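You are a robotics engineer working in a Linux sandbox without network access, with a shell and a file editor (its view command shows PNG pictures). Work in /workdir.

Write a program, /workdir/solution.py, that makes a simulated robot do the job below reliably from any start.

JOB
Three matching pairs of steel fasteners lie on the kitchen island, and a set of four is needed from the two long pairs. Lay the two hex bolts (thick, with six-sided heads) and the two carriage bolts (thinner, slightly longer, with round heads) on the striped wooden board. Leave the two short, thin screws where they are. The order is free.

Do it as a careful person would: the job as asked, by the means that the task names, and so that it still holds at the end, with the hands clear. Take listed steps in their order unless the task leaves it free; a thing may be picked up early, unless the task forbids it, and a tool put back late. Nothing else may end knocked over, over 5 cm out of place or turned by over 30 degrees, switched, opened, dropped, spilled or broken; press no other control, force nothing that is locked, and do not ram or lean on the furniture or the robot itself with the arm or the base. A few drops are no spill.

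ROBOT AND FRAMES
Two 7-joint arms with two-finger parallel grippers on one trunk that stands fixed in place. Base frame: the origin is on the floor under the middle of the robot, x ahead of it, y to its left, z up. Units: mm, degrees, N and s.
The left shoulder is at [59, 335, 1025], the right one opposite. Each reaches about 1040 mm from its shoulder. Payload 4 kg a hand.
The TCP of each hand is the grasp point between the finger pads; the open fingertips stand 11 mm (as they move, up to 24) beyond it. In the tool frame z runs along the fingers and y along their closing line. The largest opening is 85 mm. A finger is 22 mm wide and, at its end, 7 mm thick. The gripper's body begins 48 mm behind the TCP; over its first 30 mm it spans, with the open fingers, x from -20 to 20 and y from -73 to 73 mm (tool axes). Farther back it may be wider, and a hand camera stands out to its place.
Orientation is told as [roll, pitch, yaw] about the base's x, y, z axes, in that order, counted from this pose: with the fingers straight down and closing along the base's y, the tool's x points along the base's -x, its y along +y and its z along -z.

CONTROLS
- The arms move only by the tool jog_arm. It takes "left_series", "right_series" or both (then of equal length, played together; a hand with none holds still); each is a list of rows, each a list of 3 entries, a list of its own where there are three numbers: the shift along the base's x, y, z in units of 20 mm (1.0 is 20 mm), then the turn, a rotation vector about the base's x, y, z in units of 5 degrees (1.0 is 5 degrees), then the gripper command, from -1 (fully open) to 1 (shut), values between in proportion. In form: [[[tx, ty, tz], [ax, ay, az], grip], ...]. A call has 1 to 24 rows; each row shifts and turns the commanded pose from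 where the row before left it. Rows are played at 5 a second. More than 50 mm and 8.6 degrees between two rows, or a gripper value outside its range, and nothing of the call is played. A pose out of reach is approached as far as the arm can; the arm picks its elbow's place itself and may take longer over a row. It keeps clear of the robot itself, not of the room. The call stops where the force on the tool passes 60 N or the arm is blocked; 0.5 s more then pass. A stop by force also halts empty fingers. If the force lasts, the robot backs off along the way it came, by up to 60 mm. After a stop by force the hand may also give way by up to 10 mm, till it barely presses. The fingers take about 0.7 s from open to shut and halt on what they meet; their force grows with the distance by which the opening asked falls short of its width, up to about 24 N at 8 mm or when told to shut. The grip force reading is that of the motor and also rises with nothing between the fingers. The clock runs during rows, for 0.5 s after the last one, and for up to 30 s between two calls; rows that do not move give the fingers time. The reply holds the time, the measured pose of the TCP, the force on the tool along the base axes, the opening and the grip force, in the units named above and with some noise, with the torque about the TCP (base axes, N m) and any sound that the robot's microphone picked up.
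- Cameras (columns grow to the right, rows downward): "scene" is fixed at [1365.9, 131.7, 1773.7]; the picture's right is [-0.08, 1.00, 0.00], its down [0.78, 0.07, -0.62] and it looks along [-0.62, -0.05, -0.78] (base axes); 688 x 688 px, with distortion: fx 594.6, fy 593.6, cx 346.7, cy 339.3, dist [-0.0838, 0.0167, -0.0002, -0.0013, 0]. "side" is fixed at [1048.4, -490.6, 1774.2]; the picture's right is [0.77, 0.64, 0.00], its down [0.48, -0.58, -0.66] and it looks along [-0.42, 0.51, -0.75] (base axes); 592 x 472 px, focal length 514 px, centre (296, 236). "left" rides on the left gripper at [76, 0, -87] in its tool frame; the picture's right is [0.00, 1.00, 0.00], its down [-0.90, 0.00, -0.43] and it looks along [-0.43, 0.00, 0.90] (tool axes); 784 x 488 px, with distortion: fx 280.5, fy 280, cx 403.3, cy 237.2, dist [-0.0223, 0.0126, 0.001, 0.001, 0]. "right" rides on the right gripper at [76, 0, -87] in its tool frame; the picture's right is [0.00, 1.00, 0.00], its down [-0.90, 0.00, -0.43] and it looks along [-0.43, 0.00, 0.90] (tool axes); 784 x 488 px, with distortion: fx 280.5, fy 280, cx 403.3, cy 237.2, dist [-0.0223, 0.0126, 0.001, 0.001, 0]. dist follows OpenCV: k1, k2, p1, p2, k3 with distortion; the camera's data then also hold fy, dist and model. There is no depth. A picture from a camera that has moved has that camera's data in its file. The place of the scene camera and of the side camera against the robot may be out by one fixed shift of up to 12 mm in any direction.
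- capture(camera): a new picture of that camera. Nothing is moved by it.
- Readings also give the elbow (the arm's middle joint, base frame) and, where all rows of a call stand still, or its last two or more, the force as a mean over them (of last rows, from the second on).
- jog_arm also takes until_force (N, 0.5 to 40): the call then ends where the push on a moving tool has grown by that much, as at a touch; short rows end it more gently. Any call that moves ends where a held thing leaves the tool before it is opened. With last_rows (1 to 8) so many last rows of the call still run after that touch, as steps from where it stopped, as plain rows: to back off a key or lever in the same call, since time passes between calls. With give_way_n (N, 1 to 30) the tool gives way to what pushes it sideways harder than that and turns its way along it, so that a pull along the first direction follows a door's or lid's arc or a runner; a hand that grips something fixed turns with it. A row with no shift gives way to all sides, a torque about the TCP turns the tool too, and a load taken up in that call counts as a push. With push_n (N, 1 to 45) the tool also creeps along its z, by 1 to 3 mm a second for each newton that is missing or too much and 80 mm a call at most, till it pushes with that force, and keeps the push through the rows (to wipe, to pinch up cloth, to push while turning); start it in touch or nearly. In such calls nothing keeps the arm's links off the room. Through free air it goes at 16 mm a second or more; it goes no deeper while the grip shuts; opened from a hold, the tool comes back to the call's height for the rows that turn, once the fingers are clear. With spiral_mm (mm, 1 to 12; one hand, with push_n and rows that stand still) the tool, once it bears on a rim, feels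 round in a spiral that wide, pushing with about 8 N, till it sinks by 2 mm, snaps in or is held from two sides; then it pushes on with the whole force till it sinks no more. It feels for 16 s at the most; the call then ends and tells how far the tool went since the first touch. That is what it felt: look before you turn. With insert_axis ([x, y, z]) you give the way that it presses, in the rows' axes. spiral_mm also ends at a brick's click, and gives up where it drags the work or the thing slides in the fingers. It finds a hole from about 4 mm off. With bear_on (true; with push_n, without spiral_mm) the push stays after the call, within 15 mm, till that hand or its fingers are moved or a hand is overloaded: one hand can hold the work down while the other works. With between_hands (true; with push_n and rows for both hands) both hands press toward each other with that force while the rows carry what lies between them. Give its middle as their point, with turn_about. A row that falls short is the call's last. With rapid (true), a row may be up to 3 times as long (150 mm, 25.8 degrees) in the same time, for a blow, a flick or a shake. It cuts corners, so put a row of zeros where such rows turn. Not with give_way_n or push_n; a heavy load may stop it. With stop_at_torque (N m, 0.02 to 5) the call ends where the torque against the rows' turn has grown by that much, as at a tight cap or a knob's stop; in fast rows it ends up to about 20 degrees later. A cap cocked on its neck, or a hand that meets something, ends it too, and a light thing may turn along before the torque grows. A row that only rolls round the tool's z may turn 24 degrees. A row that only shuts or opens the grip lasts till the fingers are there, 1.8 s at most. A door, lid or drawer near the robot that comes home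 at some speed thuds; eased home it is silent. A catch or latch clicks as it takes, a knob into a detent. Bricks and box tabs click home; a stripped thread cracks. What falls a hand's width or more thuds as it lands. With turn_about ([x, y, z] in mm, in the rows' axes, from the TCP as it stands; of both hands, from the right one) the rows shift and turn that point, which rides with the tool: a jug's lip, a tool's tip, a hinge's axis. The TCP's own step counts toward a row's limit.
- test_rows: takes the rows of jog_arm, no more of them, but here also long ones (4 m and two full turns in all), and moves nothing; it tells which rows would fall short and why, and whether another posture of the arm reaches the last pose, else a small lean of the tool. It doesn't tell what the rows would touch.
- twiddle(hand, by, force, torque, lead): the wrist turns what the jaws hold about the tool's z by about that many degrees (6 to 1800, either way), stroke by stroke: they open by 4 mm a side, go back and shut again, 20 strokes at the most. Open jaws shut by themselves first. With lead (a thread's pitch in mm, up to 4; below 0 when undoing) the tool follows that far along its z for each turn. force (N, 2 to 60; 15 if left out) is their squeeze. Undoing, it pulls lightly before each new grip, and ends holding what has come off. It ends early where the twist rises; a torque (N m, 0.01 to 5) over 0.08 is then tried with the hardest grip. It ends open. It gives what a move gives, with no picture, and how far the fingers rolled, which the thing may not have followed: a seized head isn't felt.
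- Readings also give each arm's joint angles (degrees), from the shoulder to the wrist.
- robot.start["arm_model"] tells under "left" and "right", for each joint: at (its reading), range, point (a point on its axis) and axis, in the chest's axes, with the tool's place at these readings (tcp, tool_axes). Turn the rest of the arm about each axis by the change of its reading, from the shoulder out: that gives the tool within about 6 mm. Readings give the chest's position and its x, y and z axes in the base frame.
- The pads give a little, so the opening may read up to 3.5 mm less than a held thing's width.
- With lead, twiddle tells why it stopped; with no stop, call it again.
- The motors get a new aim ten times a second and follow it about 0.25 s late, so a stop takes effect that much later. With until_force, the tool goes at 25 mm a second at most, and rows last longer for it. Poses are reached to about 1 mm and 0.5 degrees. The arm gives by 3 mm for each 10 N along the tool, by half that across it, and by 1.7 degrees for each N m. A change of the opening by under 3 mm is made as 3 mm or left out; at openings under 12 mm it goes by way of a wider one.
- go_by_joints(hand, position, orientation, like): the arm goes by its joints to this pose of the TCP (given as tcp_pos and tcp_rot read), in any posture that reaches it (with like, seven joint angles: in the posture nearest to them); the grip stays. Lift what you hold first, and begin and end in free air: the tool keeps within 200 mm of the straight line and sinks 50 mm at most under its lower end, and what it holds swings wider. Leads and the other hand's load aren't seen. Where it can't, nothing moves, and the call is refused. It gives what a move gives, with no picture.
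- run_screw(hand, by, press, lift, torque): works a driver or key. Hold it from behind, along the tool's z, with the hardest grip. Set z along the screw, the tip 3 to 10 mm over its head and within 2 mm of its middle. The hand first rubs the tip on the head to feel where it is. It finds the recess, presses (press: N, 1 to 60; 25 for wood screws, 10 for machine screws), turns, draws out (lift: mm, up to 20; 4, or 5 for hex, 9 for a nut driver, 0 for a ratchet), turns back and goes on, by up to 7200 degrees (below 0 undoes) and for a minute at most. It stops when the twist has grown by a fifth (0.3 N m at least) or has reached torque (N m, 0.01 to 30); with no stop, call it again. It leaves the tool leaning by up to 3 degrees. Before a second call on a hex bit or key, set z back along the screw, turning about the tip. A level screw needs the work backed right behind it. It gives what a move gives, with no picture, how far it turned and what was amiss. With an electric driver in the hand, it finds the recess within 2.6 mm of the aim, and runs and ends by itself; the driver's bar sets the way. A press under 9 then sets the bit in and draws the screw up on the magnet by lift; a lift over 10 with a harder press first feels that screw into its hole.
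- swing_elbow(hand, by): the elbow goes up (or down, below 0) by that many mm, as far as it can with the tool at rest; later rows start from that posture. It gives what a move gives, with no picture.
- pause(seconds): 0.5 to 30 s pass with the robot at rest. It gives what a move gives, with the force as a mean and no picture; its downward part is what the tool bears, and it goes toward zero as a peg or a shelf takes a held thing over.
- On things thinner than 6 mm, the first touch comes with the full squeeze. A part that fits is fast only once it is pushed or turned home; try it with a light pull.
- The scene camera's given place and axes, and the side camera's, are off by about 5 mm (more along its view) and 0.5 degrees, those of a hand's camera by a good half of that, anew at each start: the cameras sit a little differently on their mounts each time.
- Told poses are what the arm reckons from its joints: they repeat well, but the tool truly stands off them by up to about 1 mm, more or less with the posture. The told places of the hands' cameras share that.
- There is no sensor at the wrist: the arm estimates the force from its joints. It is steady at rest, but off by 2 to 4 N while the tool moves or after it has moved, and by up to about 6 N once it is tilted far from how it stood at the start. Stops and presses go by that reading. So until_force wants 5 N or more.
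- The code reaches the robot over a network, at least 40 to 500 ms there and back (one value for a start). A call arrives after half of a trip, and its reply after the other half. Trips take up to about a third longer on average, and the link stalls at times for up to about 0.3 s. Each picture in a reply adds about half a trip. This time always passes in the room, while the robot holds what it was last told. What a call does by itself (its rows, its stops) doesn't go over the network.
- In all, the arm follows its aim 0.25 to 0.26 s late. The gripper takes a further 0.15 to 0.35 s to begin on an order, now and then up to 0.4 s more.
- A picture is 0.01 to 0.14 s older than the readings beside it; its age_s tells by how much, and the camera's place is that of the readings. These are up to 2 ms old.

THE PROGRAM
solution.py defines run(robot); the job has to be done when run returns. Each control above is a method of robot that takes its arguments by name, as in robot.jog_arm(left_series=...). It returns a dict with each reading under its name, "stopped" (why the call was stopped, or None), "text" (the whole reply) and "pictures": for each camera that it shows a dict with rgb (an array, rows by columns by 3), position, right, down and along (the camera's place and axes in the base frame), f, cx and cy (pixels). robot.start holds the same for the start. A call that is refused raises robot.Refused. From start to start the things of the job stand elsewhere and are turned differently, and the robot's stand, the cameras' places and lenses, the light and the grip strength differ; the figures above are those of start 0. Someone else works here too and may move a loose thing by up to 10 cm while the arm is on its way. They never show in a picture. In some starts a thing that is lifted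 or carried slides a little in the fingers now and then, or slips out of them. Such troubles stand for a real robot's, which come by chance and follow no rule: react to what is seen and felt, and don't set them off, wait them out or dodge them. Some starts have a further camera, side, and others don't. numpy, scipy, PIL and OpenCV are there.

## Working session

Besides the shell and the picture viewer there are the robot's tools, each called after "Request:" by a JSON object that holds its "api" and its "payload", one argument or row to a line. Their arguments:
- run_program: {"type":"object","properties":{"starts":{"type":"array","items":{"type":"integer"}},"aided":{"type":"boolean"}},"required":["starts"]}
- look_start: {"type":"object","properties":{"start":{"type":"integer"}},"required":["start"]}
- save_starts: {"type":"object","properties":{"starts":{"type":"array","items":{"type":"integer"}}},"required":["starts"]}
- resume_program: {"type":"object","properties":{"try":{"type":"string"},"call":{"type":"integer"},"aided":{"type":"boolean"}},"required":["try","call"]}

Start 0 reads:
clock: 0.0
left_tcp_pos: [420.5, 187.3, 1135.3]
left_tcp_rot: [-0.1, 0.0, 0.1]
left_contact_force: [0.0, 0.0, 0.0]
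left_ft_torque: [0.0, 0.0, 0.0]
left_gripper_width: 85.3
left_gripper_force: 0.1
left_joint angles: [-12.6, 14.5, -45.7, 77.8, 10.3, 91.8, 148.1]
left_elbow: [156.8, 359.0, 1433.0]
right_tcp_pos: [413.4, -200.9, 1138.0]
right_tcp_rot: [0.0, 0.0, 0.0]
right_contact_force: [0.0, 0.0, 0.0]
right_ft_torque: [0.0, 0.0, 0.0]
right_gripper_width: 85.3
right_gripper_force: 0.0
right_joint angles: [-20.4, 14.2, -53.3, 79.1, 11.4, 92.2, 148.4]
right_elbow: [149.0, -372.0, 1434.0]
chest position: [-0.2, 0.1, 1024.7]
chest axes: [[1.0, 0.0, 0.0], [0.0, 1.0, 0.0], [0.0, 0.0, 1.0]]
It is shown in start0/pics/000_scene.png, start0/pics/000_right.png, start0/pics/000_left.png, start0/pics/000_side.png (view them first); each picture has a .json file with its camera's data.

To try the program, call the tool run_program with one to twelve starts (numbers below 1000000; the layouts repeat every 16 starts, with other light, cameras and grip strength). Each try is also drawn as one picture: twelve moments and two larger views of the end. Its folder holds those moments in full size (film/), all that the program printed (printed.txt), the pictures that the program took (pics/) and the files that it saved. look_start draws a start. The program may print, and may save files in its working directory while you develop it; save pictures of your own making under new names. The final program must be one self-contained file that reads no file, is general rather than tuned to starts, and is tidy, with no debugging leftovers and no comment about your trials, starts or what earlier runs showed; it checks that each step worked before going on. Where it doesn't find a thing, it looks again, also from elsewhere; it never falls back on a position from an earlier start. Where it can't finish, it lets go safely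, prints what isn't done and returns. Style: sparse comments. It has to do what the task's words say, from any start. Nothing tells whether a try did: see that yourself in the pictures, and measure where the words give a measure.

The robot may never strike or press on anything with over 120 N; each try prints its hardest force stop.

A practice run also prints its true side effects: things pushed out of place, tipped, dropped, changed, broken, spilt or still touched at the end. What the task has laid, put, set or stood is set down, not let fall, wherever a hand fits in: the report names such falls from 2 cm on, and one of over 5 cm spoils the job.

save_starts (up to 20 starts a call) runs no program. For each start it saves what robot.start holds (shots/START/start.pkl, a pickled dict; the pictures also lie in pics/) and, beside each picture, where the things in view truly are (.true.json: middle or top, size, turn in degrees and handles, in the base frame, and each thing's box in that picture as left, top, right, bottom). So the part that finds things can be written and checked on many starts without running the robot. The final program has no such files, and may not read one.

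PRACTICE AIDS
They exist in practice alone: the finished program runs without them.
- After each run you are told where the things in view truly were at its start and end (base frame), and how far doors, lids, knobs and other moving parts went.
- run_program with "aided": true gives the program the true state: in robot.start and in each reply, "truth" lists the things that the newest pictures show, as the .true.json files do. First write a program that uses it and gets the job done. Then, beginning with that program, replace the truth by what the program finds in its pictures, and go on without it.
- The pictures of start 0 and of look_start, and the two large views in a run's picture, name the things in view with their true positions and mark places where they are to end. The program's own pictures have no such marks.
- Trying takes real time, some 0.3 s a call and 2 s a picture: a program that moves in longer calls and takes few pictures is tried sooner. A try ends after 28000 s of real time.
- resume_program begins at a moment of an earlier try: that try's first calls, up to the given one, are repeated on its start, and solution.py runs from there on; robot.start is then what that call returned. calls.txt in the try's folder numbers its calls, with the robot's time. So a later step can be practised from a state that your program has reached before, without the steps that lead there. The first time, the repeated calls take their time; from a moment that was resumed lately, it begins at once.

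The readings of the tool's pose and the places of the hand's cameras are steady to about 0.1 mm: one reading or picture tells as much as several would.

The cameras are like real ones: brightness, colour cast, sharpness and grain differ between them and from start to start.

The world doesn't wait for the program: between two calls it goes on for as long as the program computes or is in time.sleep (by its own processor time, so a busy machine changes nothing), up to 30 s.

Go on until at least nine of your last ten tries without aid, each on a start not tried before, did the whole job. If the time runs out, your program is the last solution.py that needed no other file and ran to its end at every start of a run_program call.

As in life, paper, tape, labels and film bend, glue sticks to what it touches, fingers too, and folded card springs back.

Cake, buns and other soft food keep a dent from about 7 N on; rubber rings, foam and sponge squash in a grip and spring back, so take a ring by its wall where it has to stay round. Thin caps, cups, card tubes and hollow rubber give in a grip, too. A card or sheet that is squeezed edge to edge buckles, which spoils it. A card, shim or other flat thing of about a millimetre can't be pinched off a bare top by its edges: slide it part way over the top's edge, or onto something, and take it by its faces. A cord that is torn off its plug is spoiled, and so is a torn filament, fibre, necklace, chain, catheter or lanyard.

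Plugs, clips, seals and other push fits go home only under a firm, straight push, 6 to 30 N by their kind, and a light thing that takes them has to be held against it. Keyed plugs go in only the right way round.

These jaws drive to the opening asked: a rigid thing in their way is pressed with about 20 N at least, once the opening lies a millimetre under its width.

```bash
cd /workdir; ls -laR . | head -50; cat start0/pics/*.json; nproc; python3 -c "import cv2,scipy,numpy;print(cv2.__version__,scipy.__version__,numpy.__version__)"
```

```text
.:
total 16
drwxr-xr-x  4 agent agent 4096 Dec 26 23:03 .
drwxr-xr-x 22 root  root  4096 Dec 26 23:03 ..
drwxr-xr-x  2 agent agent 4096 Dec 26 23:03 pics
drwxr-xr-x  3 agent agent 4096 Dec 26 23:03 start0

./pics:
total 8
drwxr-xr-x 2 agent agent 4096 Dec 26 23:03 .
drwxr-xr-x 4 agent agent 4096 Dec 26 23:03 ..

./start0:
total 12
drwxr-xr-x 3 agent agent 4096 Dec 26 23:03 .
drwxr-xr-x 4 agent agent 4096 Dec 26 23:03 ..
drwxr-xr-x 2 agent agent 4096 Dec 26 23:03 pics

./start0/pics:
total 2068
drwxr-xr-x 2 agent agent   4096 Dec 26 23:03 .
drwxr-xr-x 3 agent agent   4096 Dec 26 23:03 ..
-rw-r--r-- 1 agent agent    271 Jan  1  1970 000_left.json
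-rw-r--r-- 1 agent agent 524202 Jan  1  1970 000_left.png
-rw-r--r-- 1 agent agent    271 Jan  1  1970 000_right.json
-rw-r--r-- 1 agent agent 484859 Jan  1  1970 000_right.png
-rw-r--r-- 1 agent agent    276 Jan  1  1970 000_scene.json
-rw-r--r-- 1 agent agent 649097 Jan  1  1970 000_scene.png
-rw-r--r-- 1 agent agent    197 Jan  1  1970 000_side.json
-rw-r--r-- 1 agent agent 429949 Jan  1  1970 000_side.png
{"position": [344.2, 187.6, 1221.9], "right": [-0.0007, 1.0, -0.0008], "down": [0.9022, 0.0009, 0.4312], "along": [0.4312, -0.0004, -0.9022], "f": 280.5, "cx": 403.3, "cy": 237.2, "fy": 280.0, "dist": [-0.0223, 0.0126, 0.001, 0.001, 0], "model": "radial", "age_s": 0.043}{"position": [336.7, -200.5, 1224.9], "right": [-0.0004, 1.0, 0.0012], "down": [0.9023, -0.0001, 0.4311], "along": [0.4311, 0.0013, -0.9023], "f": 280.5, "cx": 403.3, "cy": 237.2, "fy": 280.0, "dist": [-0.0223, 0.0126, 0.001, 0.001, 0], "model": "radial", "age_s": 0.041}{"position": [1365.9, 131.7, 1773.7], "right": [-0.0842, 0.9964, 0.0], "down": [0.7793, 0.0659, -0.6232], "along": [-0.621, -0.0525, -0.7821], "f": 594.6, "cx": 346.7, "cy": 339.3, "fy": 593.6, "dist": [-0.0838, 0.0167, -0.0002, -0.0013, 0], "model": "radial", "age_s": 0.077}{"position": [1048.4, -490.6, 1774.2], "right": [0.7679, 0.6405, 0.0], "down": [0.4824, -0.5784, -0.6578], "along": [-0.4213, 0.5052, -0.7532], "f": 513.6, "cx": 296.0, "cy": 236.0, "age_s": 0.068}2
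4.12.0 1.16.1 2.3.5
```

View /workdir/start0/pics/000_scene.png

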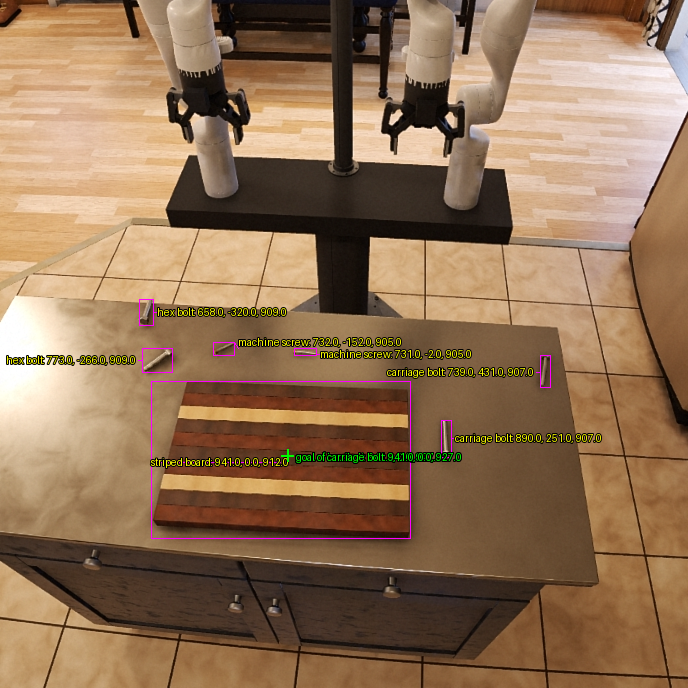

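View /workdir/start0/pics/000_right.png

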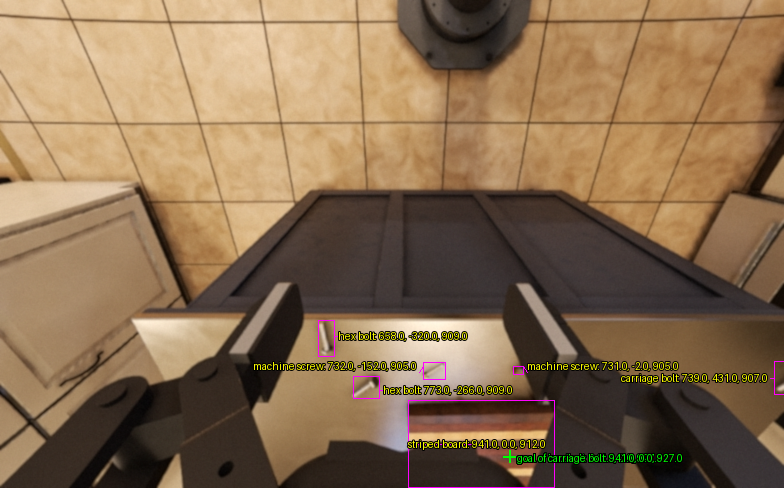

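View /workdir/start0/pics/000_left.png

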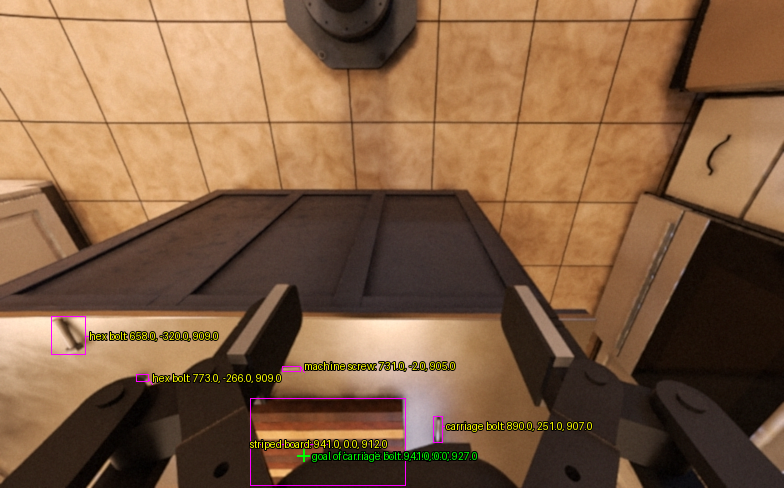

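View /workdir/start0/pics/000_side.png

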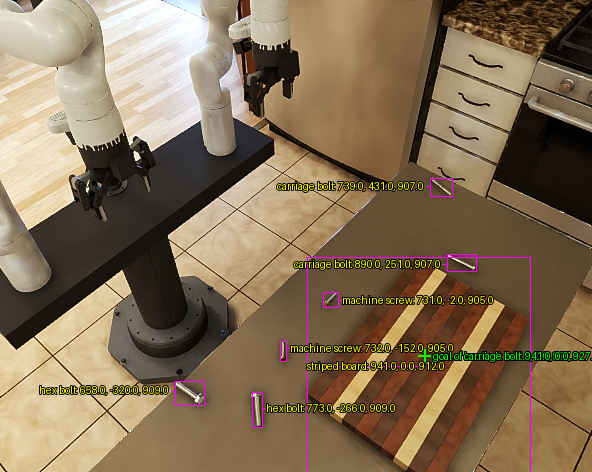

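Request:
{"api": "save_starts", "payload": {
  "starts": [0,1,2,3,4,5,6,7,8,9,10,11,12,13,14,15]
}}

```text
shots/0: start.pkl, pics/000_scene.true.json, pics/000_right.true.json, pics/000_left.true.json, pics/000_side.true.json
shots/1: start.pkl, pics/000_scene.true.json, pics/000_right.true.json, pics/000_left.true.json, pics/000_side.true.json
shots/2: start.pkl, pics/000_scene.true.json, pics/000_right.true.json, pics/000_left.true.json, pics/000_side.true.json
shots/3: start.pkl, pics/000_scene.true.json, pics/000_right.true.json, pics/000_left.true.json, pics/000_side.true.json
shots/4: start.pkl, pics/000_scene.true.json, pics/000_right.true.json, pics/000_left.true.json, pics/000_side.true.json
shots/5: start.pkl, pics/000_scene.true.json, pics/000_right.true.json, pics/000_left.true.json, pics/000_side.true.json
shots/6: start.pkl, pics/000_scene.true.json, pics/000_right.true.json, pics/000_left.true.json, pics/000_side.true.json
shots/7: start.pkl, pics/000_scene.true.json, pics/000_right.true.json, pics/000_left.true.json, pics/000_side.true.json
shots/8: start.pkl, pics/000_scene.true.json, pics/000_right.true.json, pics/000_left.true.json, pics/000_side.true.json
shots/9: start.pkl, pics/000_scene.true.json, pics/000_right.true.json, pics/000_left.true.json, pics/000_side.true.json
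shots/10: start.pkl, pics/000_scene.true.json, pics/000_right.true.json, pics/000_left.true.json, pics/000_side.true.json
shots/11: start.pkl, pics/000_scene.true.json, pics/000_right.true.json, pics/000_left.true.json, pics/000_side.true.json
shots/12: start.pkl, pics/000_scene.true.json, pics/000_right.true.json, pics/000_left.true.json, pics/000_side.true.json
shots/13: start.pkl, pics/000_scene.true.json, pics/000_right.true.json, pics/000_left.true.json, pics/000_side.true.json
shots/14: start.pkl, pics/000_scene.true.json, pics/000_right.true.json, pics/000_left.true.json, pics/000_side.true.json
shots/15: start.pkl, pics/000_scene.true.json, pics/000_right.true.json, pics/000_left.true.json, pics/000_side.true.json
```

```bash
cd /workdir; ls -R shots/0; cat shots/0/pics/000_scene.true.json; python3 -c "
import pickle
d=pickle.load(open('shots/0/start.pkl','rb'))
for k,v in d.items():
    if k=='pictures':
        for c,p in v.items(): print(c,{a:(b if a!='rgb' else b.shape) for a,b in p.items()})
    else: print(k,repr(v))
"
```

```text
shots/0:
pics
start.pkl

shots/0/pics:
000_left.json
000_left.png
000_left.true.json
000_right.json
000_right.png
000_right.true.json
000_scene.json
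000_scene.png
000_scene.true.json
000_side.json
000_side.png
000_side.true.json
{"time_s": 0.0, "things": [{"name": "hex bolt", "centre": [658.0, -320.0, 909.0], "size": [18.0, 59.0, 19.0], "yaw": 94.0, "tilt": 0, "foot_top_z": [899.0, 919.0], "box": [139, 299, 153, 325]}, {"name": "striped board", "centre": [941.0, 0.0, 912.0], "size": [250.0, 380.0, 24.0], "yaw": 2.0, "tilt": 0, "foot_top_z": [900.0, 924.0], "box": [151, 381, 410, 538]}, {"name": "hex bolt", "centre": [773.0, -266.0, 909.0], "size": [18.0, 59.0, 19.0], "yaw": -132.0, "tilt": 0, "foot_top_z": [899.0, 919.0], "box": [142, 348, 172, 372]}, {"name": "carriage bolt", "centre": [739.0, 431.0, 907.0], "size": [14.0, 67.0, 15.0], "yaw": -103.0, "tilt": 0, "foot_top_z": [900.0, 915.0], "box": [540, 355, 550, 387]}, {"name": "carriage bolt", "centre": [890.0, 251.0, 907.0], "size": [14.0, 67.0, 15.0], "yaw": 91.0, "tilt": 0, "foot_top_z": [900.0, 915.0], "box": [441, 420, 451, 457]}, {"name": "machine screw", "centre": [732.0, -152.0, 905.0], "size": [11.0, 40.0, 11.0], "yaw": 40.0, "tilt": 0, "foot_top_z": [900.0, 911.0], "box": [213, 342, 234, 355]}, {"name": "machine screw", "centre": [731.0, -2.0, 905.0], "size": [11.0, 40.0, 11.0], "yaw": 0.0, "tilt": 0, "foot_top_z": [900.0, 911.0], "box": [294, 348, 316, 355]}]}stopped None
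text 'clock: 0.0\nleft_tcp_pos: [420.5, 187.3, 1135.3]\nleft_tcp_rot: [-0.1, 0.0, 0.1]\nleft_contact_force: [0.0, 0.0, 0.0]\nleft_ft_torque: [0.0, 0.0, 0.0]\nleft_gripper_width: 85.3\nleft_gripper_force: 0.1\nleft_joint angles: [-12.6, 14.5, -45.7, 77.8, 10.3, 91.8, 148.1]\nleft_elbow: [156.8, 359.0, 1433.0]\nright_tcp_pos: [413.4, -200.9, 1138.0]\nright_tcp_rot: [0.0, 0.0, 0.0]\nright_contact_force: [0.0, 0.0, 0.0]\nright_ft_torque: [0.0, 0.0, 0.0]\nright_gripper_width: 85.3\nright_gripper_force: 0.0\nright_joint angles: [-20.4, 14.2, -53.3, 79.1, 11.4, 92.2, 148.4]\nright_elbow: [149.0, -372.0, 1434.0]\nchest position: [-0.2, 0.1, 1024.7]\nchest axes: [[1.0, 0.0, 0.0], [0.0, 1.0, 0.0], [0.0, 0.0, 1.0]]'
clock 0.0
left_tcp_pos [420.5, 187.3, 1135.3]
left_tcp_rot [-0.1, 0.0, 0.1]
left_contact_force [0.0, 0.0, 0.0]
left_ft_torque [0.0, 0.0, 0.0]
left_gripper_width 85.3
left_gripper_force 0.1
left_joint angles [-12.6, 14.5, -45.7, 77.8, 10.3, 91.8, 148.1]
left_elbow [156.8, 359.0, 1433.0]
right_tcp_pos [413.4, -200.9, 1138.0]
right_tcp_rot [0.0, 0.0, 0.0]
right_contact_force [0.0, 0.0, 0.0]
right_ft_torque [0.0, 0.0, 0.0]
right_gripper_width 85.3
right_gripper_force 0.0
right_joint angles [-20.4, 14.2, -53.3, 79.1, 11.4, 92.2, 148.4]
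right_elbow [149.0, -372.0, 1434.0]
chest position [-0.2, 0.1, 1024.7]
chest axes [[1.0, 0.0, 0.0], [0.0, 1.0, 0.0], [0.0, 0.0, 1.0]]
scene {'position': array([1365.9,  131.7, 1773.7]), 'right': array([-0.0842,  0.9964,  0.    ]), 'down': array([ 0.7793,  0.0659, -0.6232]), 'along': array([-0.621 , -0.0525, -0.7821]), 'f': 594.6, 'cx': 346.7, 'cy': 339.3, 'fy': 593.6, 'dist': array([-0.0838,  0.0167, -0.0002, -0.0013,  0.    ]), 'model': 'radial', 'age_s': 0.077, 'rgb': (688, 688, 3)}
right {'position': array([ 336.7, -200.5, 1224.9]), 'right': array([-4.0e-04,  1.0e+00,  1.2e-03]), 'down': array([ 9.023e-01, -1.000e-04,  4.311e-01]), 'along': array([ 0.4311,  0.0013, -0.9023]), 'f': 280.5, 'cx': 403.3, 'cy': 237.2, 'fy': 280.0, 'dist': array([-0.0223,  0.0126,  0.001 ,  0.001 ,  0.    ]), 'model': 'radial', 'age_s': 0.041, 'rgb': (488, 784, 3)}
left {'position': array([ 344.2,  187.6, 1221.9]), 'right': array([-7.e-04,  1.e+00, -8.e-04]), 'down': array([9.022e-01, 9.000e-04, 4.312e-01]), 'along': array([ 4.312e-01, -4.000e-04, -9.022e-01]), 'f': 280.5, 'cx': 403.3, 'cy': 237.2, 'fy': 280.0, 'dist': array([-0.0223,  0.0126,  0.001 ,  0.001 ,  0.    ]), 'model': 'radial', 'age_s': 0.043, 'rgb': (488, 784, 3)}
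side {'position': array([1048.4, -490.6, 1774.2]), 'right': array([0.7679, 0.6405, 0.    ]), 'down': array([ 0.4824, -0.5784, -0.6578]), 'along': array([-0.4213,  0.5052, -0.7532]), 'f': 513.6, 'cx': 296.0, 'cy': 236.0, 'age_s': 0.068, 'rgb': (472, 592, 3)}
arm_model {'left': {'at': [-12.58, 14.51, -45.74, 77.81, 10.3, 91.84, 148.05], 'range': [[-175.0, 175.0], [-126.0, 126.0], [-175.0, 175.0], [2.0, 145.0], [-175.0, 175.0], [-117.0, 117.0], [-175.0, 175.0]], 'point': [[60.0, 330.0, -128.4], [58.8, 335.2, 0.0], [108.9, 352.9, 203.7], [157.0, 359.1, 408.5], [330.5, 243.8, 416.6], [420.3, 187.7, 420.2], [420.4, 187.4, 252.7]], 'axis': [[0.0, 0.0, -1.0], [-0.2179, 0.976, 0.0], [0.2445, 0.0546, 0.9681], [0.5247, 0.8322, -0.1794], [0.8487, -0.5278, 0.0336], [0.5281, 0.8492, -0.0008], [0.0008, -0.0015, -1.0]], 'slides': [False, False, False, False, False, False, False], 'tcp': [420.5, 187.2, 110.7], 'tool_axes': [[-1.0, -0.0012, -0.0008], [-0.0012, 1.0, -0.0015], [0.0008, -0.0015, -1.0]]}, 'right': {'at': [-20.36, 14.21, -53.33, 79.11, 11.35, 92.21, 148.38], 'range': [[-175.0, 175.0], [-126.0, 126.0], [-175.0, 175.0], [2.0, 145.0], [-175.0, 175.0], [-117.0, 117.0], [-175.0, 175.0]], 'point': [[60.0, -330.0, -128.4], [58.1, -335.0, 0.0], [104.3, -359.0, 203.9], [149.4, -371.7, 409.1], [323.4, -257.0, 418.6], [413.4, -201.3, 422.7], [413.3, -201.1, 255.3]], 'axis': [[0.0, 0.0, 1.0], [0.348, 0.9375, 0.0], [-0.2301, 0.0854, -0.9694], [-0.5212, 0.8304, 0.1969], [-0.8505, -0.5245, -0.0393], [-0.5249, 0.8511, 0.0002], [-0.0004, -0.0005, 1.0]], 'slides': [False, False, False, False, False, False, False], 'tcp': [413.4, -201.0, 113.2], 'tool_axes': [[-1.0, -0.0008, -0.0004], [-0.0008, 1.0, 0.0005], [0.0004, 0.0005, -1.0]]}}
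```

```bash
cd /workdir; cat > mont.py <<'E'
import pickle,json,numpy as np,cv2,sys
for g in range(4):
    ims=[]
    for s in range(g*4,g*4+4):
        d=pickle.load(open(f'shots/{s}/start.pkl','rb'))
        im=d['pictures']['scene']['rgb']
        print(s,im.shape,list(d['pictures']),d['pictures']['scene']['position'],d['pictures']['scene']['f'],d['pictures']['left']['rgb'].shape,d['pictures']['left']['f'],d['left_tcp_pos'],d['right_tcp_pos'],d['chest position'])
        T=json.load(open(f'shots/{s}/pics/000_scene.true.json'))
        for t in sorted(T['things'],key=lambda t:t['name']): print('    ',t['name'],t['centre'],t['size'],t['yaw'],t['tilt'],t['foot_top_z'])
        c=np.zeros((800,900,3),np.uint8); k=min(800/im.shape[0],900/im.shape[1]); im=cv2.resize(im,None,fx=k,fy=k,interpolation=cv2.INTER_CUBIC); c[:im.shape[0],:im.shape[1]]=im
        ims.append(c)
    cv2.imwrite(f'm{g}.png',np.vstack([np.hstack(ims[:2]),np.hstack(ims[2:])])[:,:,::-1])
E
python3 mont.py
```

```text
0 (688, 688, 3) ['scene', 'right', 'left', 'side'] [1365.9  131.7 1773.7] 594.6 (488, 784, 3) 280.5 [420.5, 187.3, 1135.3] [413.4, -200.9, 1138.0] [-0.2, 0.1, 1024.7]
     carriage bolt [739.0, 431.0, 907.0] [14.0, 67.0, 15.0] -103.0 0 [900.0, 915.0]
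     carriage bolt [890.0, 251.0, 907.0] [14.0, 67.0, 15.0] 91.0 0 [900.0, 915.0]
     hex bolt [658.0, -320.0, 909.0] [18.0, 59.0, 19.0] 94.0 0 [899.0, 919.0]
     hex bolt [773.0, -266.0, 909.0] [18.0, 59.0, 19.0] -132.0 0 [899.0, 919.0]
     machine screw [732.0, -152.0, 905.0] [11.0, 40.0, 11.0] 40.0 0 [900.0, 911.0]
     machine screw [731.0, -2.0, 905.0] [11.0, 40.0, 11.0] 0.0 0 [900.0, 911.0]
     striped board [941.0, 0.0, 912.0] [250.0, 380.0, 24.0] 2.0 0 [900.0, 924.0]
1 (688, 688, 3) ['scene', 'right', 'left', 'side'] [ 798.   533.2 1911.1] 524.9 (488, 784, 3) 280.5 [414.8, 198.2, 1124.1] [329.6, -552.8, 1149.5] [0.3, -0.0, 1024.8]
     carriage bolt [568.0, 409.0, 907.0] [14.0, 67.0, 15.0] 4.0 0 [900.0, 915.0]
     carriage bolt [781.0, 419.0, 907.0] [14.0, 67.0, 15.0] -5.0 0 [900.0, 915.0]
     hex bolt [725.0, -239.0, 909.0] [18.0, 59.0, 19.0] -5.0 0 [899.0, 919.0]
     hex bolt [883.0, -370.0, 909.0] [18.0, 59.0, 19.0] 113.0 0 [899.0, 919.0]
     machine screw [615.0, 48.0, 905.0] [11.0, 40.0, 11.0] 0.0 0 [900.0, 911.0]
     machine screw [616.0, -102.0, 905.0] [11.0, 40.0, 11.0] 40.0 0 [900.0, 911.0]
     striped board [836.0, 52.0, 912.0] [250.0, 380.0, 24.0] -172.0 0 [900.0, 924.0]
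2 (688, 688, 3) ['scene', 'right', 'left', 'side'] [1089.5  396.8 1779.5] 511.7 (488, 784, 3) 280.5 [342.9, 156.2, 1200.1] [433.3, -154.5, 1136.2] [0.1, -0.2, 1024.8]
     carriage bolt [627.0, 413.0, 907.0] [14.0, 67.0, 15.0] -11.0 0 [900.0, 915.0]
     carriage bolt [617.0, 219.0, 907.0] [14.0, 67.0, 15.0] -30.0 0 [900.0, 915.0]
     hex bolt [693.0, -445.0, 909.0] [18.0, 59.0, 19.0] -45.0 0 [899.0, 919.0]
     hex bolt [803.0, -171.0, 909.0] [18.0, 59.0, 19.0] -147.0 0 [899.0, 919.0]
     machine screw [577.0, -102.0, 905.0] [11.0, 40.0, 11.0] 40.0 0 [900.0, 911.0]
     machine screw [576.0, 48.0, 905.0] [11.0, 40.0, 11.0] 0.0 0 [900.0, 911.0]
     striped board [806.0, 89.0, 912.0] [250.0, 380.0, 24.0] -5.0 0 [900.0, 924.0]
3 (688, 688, 3) ['scene', 'right', 'left', 'side'] [ 913.6  537.1 1731.2] 558.7 (488, 784, 3) 280.5 [432.0, 156.7, 1127.2] [405.5, -215.5, 1119.4] [-0.0, 0.1, 1024.9]
     carriage bolt [615.0, 252.0, 907.0] [14.0, 67.0, 15.0] -145.0 0 [900.0, 915.0]
     carriage bolt [790.0, 364.0, 907.0] [14.0, 67.0, 15.0] 141.0 0 [900.0, 915.0]
     hex bolt [833.0, -370.0, 909.0] [18.0, 59.0, 19.0] 124.0 0 [899.0, 919.0]
     hex bolt [791.0, -451.0, 909.0] [18.0, 59.0, 19.0] -79.0 0 [899.0, 919.0]
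     machine screw [601.0, -138.0, 905.0] [11.0, 40.0, 11.0] 40.0 0 [900.0, 911.0]
     machine screw [600.0, 12.0, 905.0] [11.0, 40.0, 11.0] 0.0 0 [900.0, 911.0]
     striped board [859.0, 7.0, 912.0] [250.0, 380.0, 24.0] 175.0 0 [900.0, 924.0]
4 (688, 688, 3) ['scene', 'right', 'left', 'side'] [1262.1  301.8 1778. ] 497.7 (488, 784, 3) 280.5 [403.0, 220.9, 1138.5] [430.0, -162.4, 1143.4] [-0.0, -0.2, 1024.7]
     carriage bolt [542.0, 459.0, 907.0] [14.0, 67.0, 15.0] 81.0 0 [900.0, 915.0]
     carriage bolt [866.0, 395.0, 907.0] [14.0, 67.0, 15.0] 78.0 0 [900.0, 915.0]
     hex bolt [689.0, -408.0, 909.0] [18.0, 59.0, 19.0] -125.0 0 [899.0, 919.0]
     hex bolt [831.0, -379.0, 909.0] [18.0, 59.0, 19.0] 93.0 0 [899.0, 919.0]
     machine screw [601.0, -117.0, 905.0] [11.0, 40.0, 11.0] 40.0 0 [900.0, 911.0]
     machine screw [600.0, 33.0, 905.0] [11.0, 40.0, 11.0] 0.0 0 [900.0, 911.0]
     striped board [803.0, -40.0, 912.0] [250.0, 380.0, 24.0] 13.0 0 [900.0, 924.0]
5 (688, 688, 3) ['scene', 'right', 'left', 'side'] [1228.2  352.9 1596.6] 517.5 (488, 784, 3) 280.5 [436.4, 145.5, 1081.2] [434.8, -150.1, 1116.2] [0.0, -0.0, 1024.8]
     carriage bolt [780.0, 225.0, 907.0] [14.0, 67.0, 15.0] 147.0 0 [900.0, 915.0]
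     carriage bolt [727.0, 374.0, 907.0] [14.0, 67.0, 15.0] -63.0 0 [900.0, 915.0]
     hex bolt [513.0, -265.0, 909.0] [18.0, 59.0, 19.0] 168.0 0 [899.0, 919.0]
     hex bolt [746.0, -395.0, 909.0] [18.0, 59.0, 19.0] 106.0 0 [899.0, 919.0]
     machine screw [557.0, -202.0, 905.0] [11.0, 40.0, 11.0] 40.0 0 [900.0, 911.0]
     machine screw [556.0, -52.0, 905.0] [11.0, 40.0, 11.0] 0.0 0 [900.0, 911.0]
     striped board [777.0, 30.0, 912.0] [250.0, 380.0, 24.0] -90.0 0 [900.0, 924.0]
6 (688, 688, 3) ['scene', 'right', 'left', 'side'] [1219.  -595.9 1645.5] 514.5 (488, 784, 3) 280.5 [369.0, 72.5, 1137.0] [376.1, -264.6, 1189.3] [-0.1, 0.0, 1024.7]
     carriage bolt [630.0, 92.0, 907.0] [14.0, 67.0, 15.0] 42.0 0 [900.0, 915.0]
     carriage bolt [879.0, 290.0, 907.0] [14.0, 67.0, 15.0] -171.0 0 [900.0, 915.0]
     hex bolt [700.0, -511.0, 909.0] [18.0, 59.0, 19.0] 1.0 0 [899.0, 919.0]
     hex bolt [629.0, -322.0, 909.0] [18.0, 59.0, 19.0] -34.0 0 [899.0, 919.0]
     machine screw [600.0, 0.0, 905.0] [11.0, 40.0, 11.0] 0.0 0 [900.0, 911.0]
     machine screw [601.0, -150.0, 905.0] [11.0, 40.0, 11.0] 40.0 0 [900.0, 911.0]
     striped board [810.0, 2.0, 912.0] [250.0, 380.0, 24.0] 2.0 0 [900.0, 924.0]
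7 (688, 688, 3) ['scene', 'right', 'left', 'side'] [1083.7  500.5 1773.3] 552.9 (488, 784, 3) 280.5 [332.7, 176.3, 1195.3] [334.9, -545.4, 1122.6] [0.1, -0.2, 1024.8]
     carriage bolt [593.0, 394.0, 907.0] [14.0, 67.0, 15.0] 162.0 0 [900.0, 915.0]
     carriage bolt [662.0, 392.0, 907.0] [14.0, 67.0, 15.0] 6.0 0 [900.0, 915.0]
     hex bolt [897.0, -197.0, 909.0] [18.0, 59.0, 19.0] -34.0 0 [899.0, 919.0]
     hex bolt [680.0, -280.0, 909.0] [18.0, 59.0, 19.0] 61.0 0 [899.0, 919.0]
     machine screw [589.0, 98.0, 905.0] [11.0, 40.0, 11.0] 0.0 0 [900.0, 911.0]
     striped board [806.0, 47.0, 912.0] [250.0, 380.0, 24.0] -178.0 0 [900.0, 924.0]
8 (688, 688, 3) ['scene', 'right', 'left', 'side'] [ 680.7  575.  1796.2] 574.1 (488, 784, 3) 280.5 [426.5, 171.3, 1103.4] [306.7, -578.3, 1186.9] [-0.2, 0.2, 1024.8]
     carriage bolt [559.0, 281.0, 907.0] [14.0, 67.0, 15.0] -141.0 0 [900.0, 915.0]
     carriage bolt [883.0, 258.0, 907.0] [14.0, 67.0, 15.0] 10.0 0 [900.0, 915.0]
     hex bolt [640.0, -374.0, 909.0] [18.0, 59.0, 19.0] 27.0 0 [899.0, 919.0]
     hex bolt [633.0, -238.0, 909.0] [18.0, 59.0, 19.0] 161.0 0 [899.0, 919.0]
     machine screw [591.0, -2.0, 905.0] [11.0, 40.0, 11.0] 0.0 0 [900.0, 911.0]
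     machine screw [592.0, -152.0, 905.0] [11.0, 40.0, 11.0] 40.0 0 [900.0, 911.0]
     striped board [824.0, -51.0, 912.0] [250.0, 380.0, 24.0] 95.0 0 [900.0, 924.0]
9 (688, 688, 3) ['scene', 'right', 'left', 'side'] [1391.6 -144.5 1724.2] 558.8 (488, 784, 3) 280.5 [346.4, 147.4, 1170.5] [317.9, -564.1, 1157.8] [-0.1, 0.3, 1024.8]
     carriage bolt [601.0, 403.0, 907.0] [14.0, 67.0, 15.0] 13.0 0 [900.0, 915.0]
     carriage bolt [727.0, 318.0, 907.0] [14.0, 67.0, 15.0] 161.0 0 [900.0, 915.0]
     hex bolt [648.0, -390.0, 909.0] [18.0, 59.0, 19.0] -173.0 0 [899.0, 919.0]
     hex bolt [638.0, -253.0, 909.0] [18.0, 59.0, 19.0] -74.0 0 [899.0, 919.0]
     machine screw [568.0, -2.0, 905.0] [11.0, 40.0, 11.0] 0.0 0 [900.0, 911.0]
     striped board [778.0, 0.0, 912.0] [250.0, 380.0, 24.0] 2.0 0 [900.0, 924.0]
10 (688, 688, 3) ['scene', 'right', 'left', 'side'] [1320.2 -406.2 1773.4] 445.7 (488, 784, 3) 280.5 [351.7, 132.8, 1153.2] [314.2, -566.2, 1129.3] [-0.0, 0.1, 1024.8]
     carriage bolt [867.0, 477.0, 907.0] [14.0, 67.0, 15.0] 173.0 0 [900.0, 915.0]
     carriage bolt [909.0, 347.0, 907.0] [14.0, 67.0, 15.0] -5.0 0 [900.0, 915.0]
     hex bolt [749.0, -443.0, 909.0] [18.0, 59.0, 19.0] -139.0 0 [899.0, 919.0]
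     hex bolt [847.0, -398.0, 909.0] [18.0, 59.0, 19.0] 135.0 0 [899.0, 919.0]
     machine screw [600.0, 63.0, 905.0] [11.0, 40.0, 11.0] 0.0 0 [900.0, 911.0]
     machine screw [601.0, -87.0, 905.0] [11.0, 40.0, 11.0] 40.0 0 [900.0, 911.0]
     striped board [810.0, 65.0, 912.0] [250.0, 380.0, 24.0] 2.0 0 [900.0, 924.0]
11 (688, 688, 3) ['scene', 'right', 'left', 'side'] [1083.7  390.9 1775.4] 548.2 (488, 784, 3) 280.5 [351.1, 134.8, 1164.3] [430.5, -162.3, 1126.1] [0.1, 0.0, 1024.8]
     carriage bolt [645.0, 373.0, 907.0] [14.0, 67.0, 15.0] 128.0 0 [900.0, 915.0]
     carriage bolt [782.0, 398.0, 907.0] [14.0, 67.0, 15.0] 135.0 0 [900.0, 915.0]
     hex bolt [586.0, -353.0, 909.0] [18.0, 59.0, 19.0] -120.0 0 [899.0, 919.0]
     hex bolt [721.0, -394.0, 909.0] [18.0, 59.0, 19.0] 172.0 0 [899.0, 919.0]
     machine screw [601.0, -104.0, 905.0] [11.0, 40.0, 11.0] 40.0 0 [900.0, 911.0]
     machine screw [600.0, 46.0, 905.0] [11.0, 40.0, 11.0] 0.0 0 [900.0, 911.0]
     striped board [831.0, 31.0, 912.0] [250.0, 380.0, 24.0] 3.0 0 [900.0, 924.0]
12 (688, 688, 3) ['scene', 'right', 'left', 'side'] [1434.4  113.2 1591. ] 574.3 (488, 784, 3) 280.5 [436.9, 144.4, 1133.7] [319.1, -565.5, 1170.5] [0.0, 0.1, 1024.9]
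     carriage bolt [564.0, 358.0, 907.0] [14.0, 67.0, 15.0] 82.0 0 [900.0, 915.0]
     carriage bolt [667.0, 327.0, 907.0] [14.0, 67.0, 15.0] -54.0 0 [900.0, 915.0]
     hex bolt [843.0, -275.0, 909.0] [18.0, 59.0, 19.0] -155.0 0 [899.0, 919.0]
     hex bolt [690.0, -434.0, 909.0] [18.0, 59.0, 19.0] 170.0 0 [899.0, 919.0]
     machine screw [587.0, -52.0, 905.0] [11.0, 40.0, 11.0] 0.0 0 [900.0, 911.0]
     machine screw [588.0, -202.0, 905.0] [11.0, 40.0, 11.0] 40.0 0 [900.0, 911.0]
     striped board [780.0, 60.0, 912.0] [250.0, 380.0, 24.0] -1.0 0 [900.0, 924.0]
13 (688, 688, 3) ['scene', 'right', 'left', 'side'] [ 943.2 -704.1 1551.7] 471.8 (488, 784, 3) 280.5 [391.0, 242.0, 1141.7] [441.3, -129.9, 1135.1] [0.1, 0.1, 1024.8]
     carriage bolt [466.0, -222.0, 907.0] [14.0, 67.0, 15.0] 140.0 0 [900.0, 915.0]
     carriage bolt [470.0, -314.0, 907.0] [14.0, 67.0, 15.0] 31.0 0 [900.0, 915.0]
     hex bolt [862.0, 405.0, 909.0] [18.0, 59.0, 19.0] 36.0 0 [899.0, 919.0]
     hex bolt [920.0, 436.0, 909.0] [18.0, 59.0, 19.0] -26.0 0 [899.0, 919.0]Traceback (most recent call last):
  File "/workdir/mont.py", line 9, in <module>
    for t in sorted(T['things'],key=lambda t:t['name']): print('    ',t['name'],t['centre'],t['size'],t['yaw'],t['tilt'],t['foot_top_z'])
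                                                                                            ~^^^^^^^^
KeyError: 'size'
```

```bash
cd /workdir; cat shots/13/pics/000_scene.true.json; echo; sed -i "s/print('    ',t\['name'\].*/print('    ',{k:v for k,v in t.items() if k not in ('box','size','tilt')})/" mont.py; python3 mont.py | tail -26
```

```text
{"time_s": 0.0, "things": [{"name": "hex bolt", "centre": [862.0, 405.0, 909.0], "size": [18.0, 59.0, 19.0], "yaw": 36.0, "tilt": 0, "foot_top_z": [899.0, 919.0], "box": [544, 322, 559, 337]}, {"name": "striped board", "centre": [692.0, 118.0, 912.0], "size": [250.0, 380.0, 24.0], "yaw": 139.0, "tilt": 0, "foot_top_z": [900.0, 924.0], "box": [348, 319, 553, 424]}, {"name": "hex bolt", "centre": [920.0, 436.0, 909.0], "size": [18.0, 59.0, 19.0], "yaw": -26.0, "tilt": 0, "foot_top_z": [899.0, 919.0], "box": [566, 325, 584, 335]}, {"name": "carriage bolt", "centre": [466.0, -222.0, 907.0], "size": [14.0, 67.0, 15.0], "yaw": 140.0, "tilt": 0, "foot_top_z": [900.0, 915.0], "box": [252, 414, 286, 428]}, {"name": "carriage bolt", "centre": [470.0, -314.0, 907.0], "size": [14.0, 67.0, 15.0], "yaw": 31.0, "tilt": 0, "foot_top_z": [900.0, 915.0], "box": [231, 438, 245, 467]}, {"name": "island right drawer", "centre": [560.0, -41.0, 767.0], "handles": [[452.0, 66.0, 783.0]], "moves": "slides", "axis": [-0.71, 0.71, 0.0], "now": 0.0, "shut_open": [0.0, 280.0]}]}
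     {'name': 'hex bolt', 'centre': [690.0, -434.0, 909.0], 'yaw': 170.0, 'foot_top_z': [899.0, 919.0]}
     {'name': 'machine screw', 'centre': [587.0, -52.0, 905.0], 'yaw': 0.0, 'foot_top_z': [900.0, 911.0]}
     {'name': 'machine screw', 'centre': [588.0, -202.0, 905.0], 'yaw': 40.0, 'foot_top_z': [900.0, 911.0]}
     {'name': 'striped board', 'centre': [780.0, 60.0, 912.0], 'yaw': -1.0, 'foot_top_z': [900.0, 924.0]}
13 (688, 688, 3) ['scene', 'right', 'left', 'side'] [ 943.2 -704.1 1551.7] 471.8 (488, 784, 3) 280.5 [391.0, 242.0, 1141.7] [441.3, -129.9, 1135.1] [0.1, 0.1, 1024.8]
     {'name': 'carriage bolt', 'centre': [466.0, -222.0, 907.0], 'yaw': 140.0, 'foot_top_z': [900.0, 915.0]}
     {'name': 'carriage bolt', 'centre': [470.0, -314.0, 907.0], 'yaw': 31.0, 'foot_top_z': [900.0, 915.0]}
     {'name': 'hex bolt', 'centre': [862.0, 405.0, 909.0], 'yaw': 36.0, 'foot_top_z': [899.0, 919.0]}
     {'name': 'hex bolt', 'centre': [920.0, 436.0, 909.0], 'yaw': -26.0, 'foot_top_z': [899.0, 919.0]}
     {'name': 'island right drawer', 'centre': [560.0, -41.0, 767.0], 'handles': [[452.0, 66.0, 783.0]], 'moves': 'slides', 'axis': [-0.71, 0.71, 0.0], 'now': 0.0, 'shut_open': [0.0, 280.0]}
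     {'name': 'striped board', 'centre': [692.0, 118.0, 912.0], 'yaw': 139.0, 'foot_top_z': [900.0, 924.0]}
14 (688, 688, 3) ['scene', 'right', 'left', 'side'] [1136.7  145.9 2048.5] 705.0 (488, 784, 3) 280.5 [273.2, 370.2, 1114.3] [376.2, 8.7, 1118.6] [-0.1, 0.2, 1024.7]
     {'name': 'carriage bolt', 'centre': [26.0, 799.0, 907.0], 'yaw': -80.0, 'foot_top_z': [900.0, 915.0]}
     {'name': 'carriage bolt', 'centre': [279.0, 1017.0, 907.0], 'yaw': -48.0, 'foot_top_z': [900.0, 915.0]}
     {'name': 'hex bolt', 'centre': [585.0, 448.0, 909.0], 'yaw': -77.0, 'foot_top_z': [899.0, 919.0]}
     {'name': 'hex bolt', 'centre': [672.0, 335.0, 909.0], 'yaw': 109.0, 'foot_top_z': [899.0, 919.0]}
     {'name': 'machine screw', 'centre': [322.0, 527.0, 905.0], 'yaw': 45.0, 'foot_top_z': [900.0, 911.0]}
     {'name': 'machine screw', 'centre': [428.0, 422.0, 905.0], 'yaw': 85.0, 'foot_top_z': [900.0, 911.0]}
     {'name': 'striped board', 'centre': [469.0, 677.0, 912.0], 'yaw': 47.0, 'foot_top_z': [900.0, 924.0]}
15 (688, 688, 3) ['scene', 'right', 'left', 'side'] [ 644.9 -660.  1891.7] 651.3 (488, 784, 3) 280.5 [334.6, 171.8, 1192.4] [321.7, -559.7, 1125.1] [-0.1, 0.1, 1024.7]
     {'name': 'carriage bolt', 'centre': [704.0, 373.0, 907.0], 'yaw': 3.0, 'foot_top_z': [900.0, 915.0]}
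     {'name': 'carriage bolt', 'centre': [794.0, 388.0, 907.0], 'yaw': -140.0, 'foot_top_z': [900.0, 915.0]}
     {'name': 'hex bolt', 'centre': [845.0, -388.0, 909.0], 'yaw': -179.0, 'foot_top_z': [899.0, 919.0]}
     {'name': 'hex bolt', 'centre': [920.0, -256.0, 909.0], 'yaw': 24.0, 'foot_top_z': [899.0, 919.0]}
     {'name': 'machine screw', 'centre': [591.0, 48.0, 905.0], 'yaw': 0.0, 'foot_top_z': [900.0, 911.0]}
     {'name': 'striped board', 'centre': [801.0, 50.0, 912.0], 'yaw': 2.0, 'foot_top_z': [900.0, 924.0]}
```

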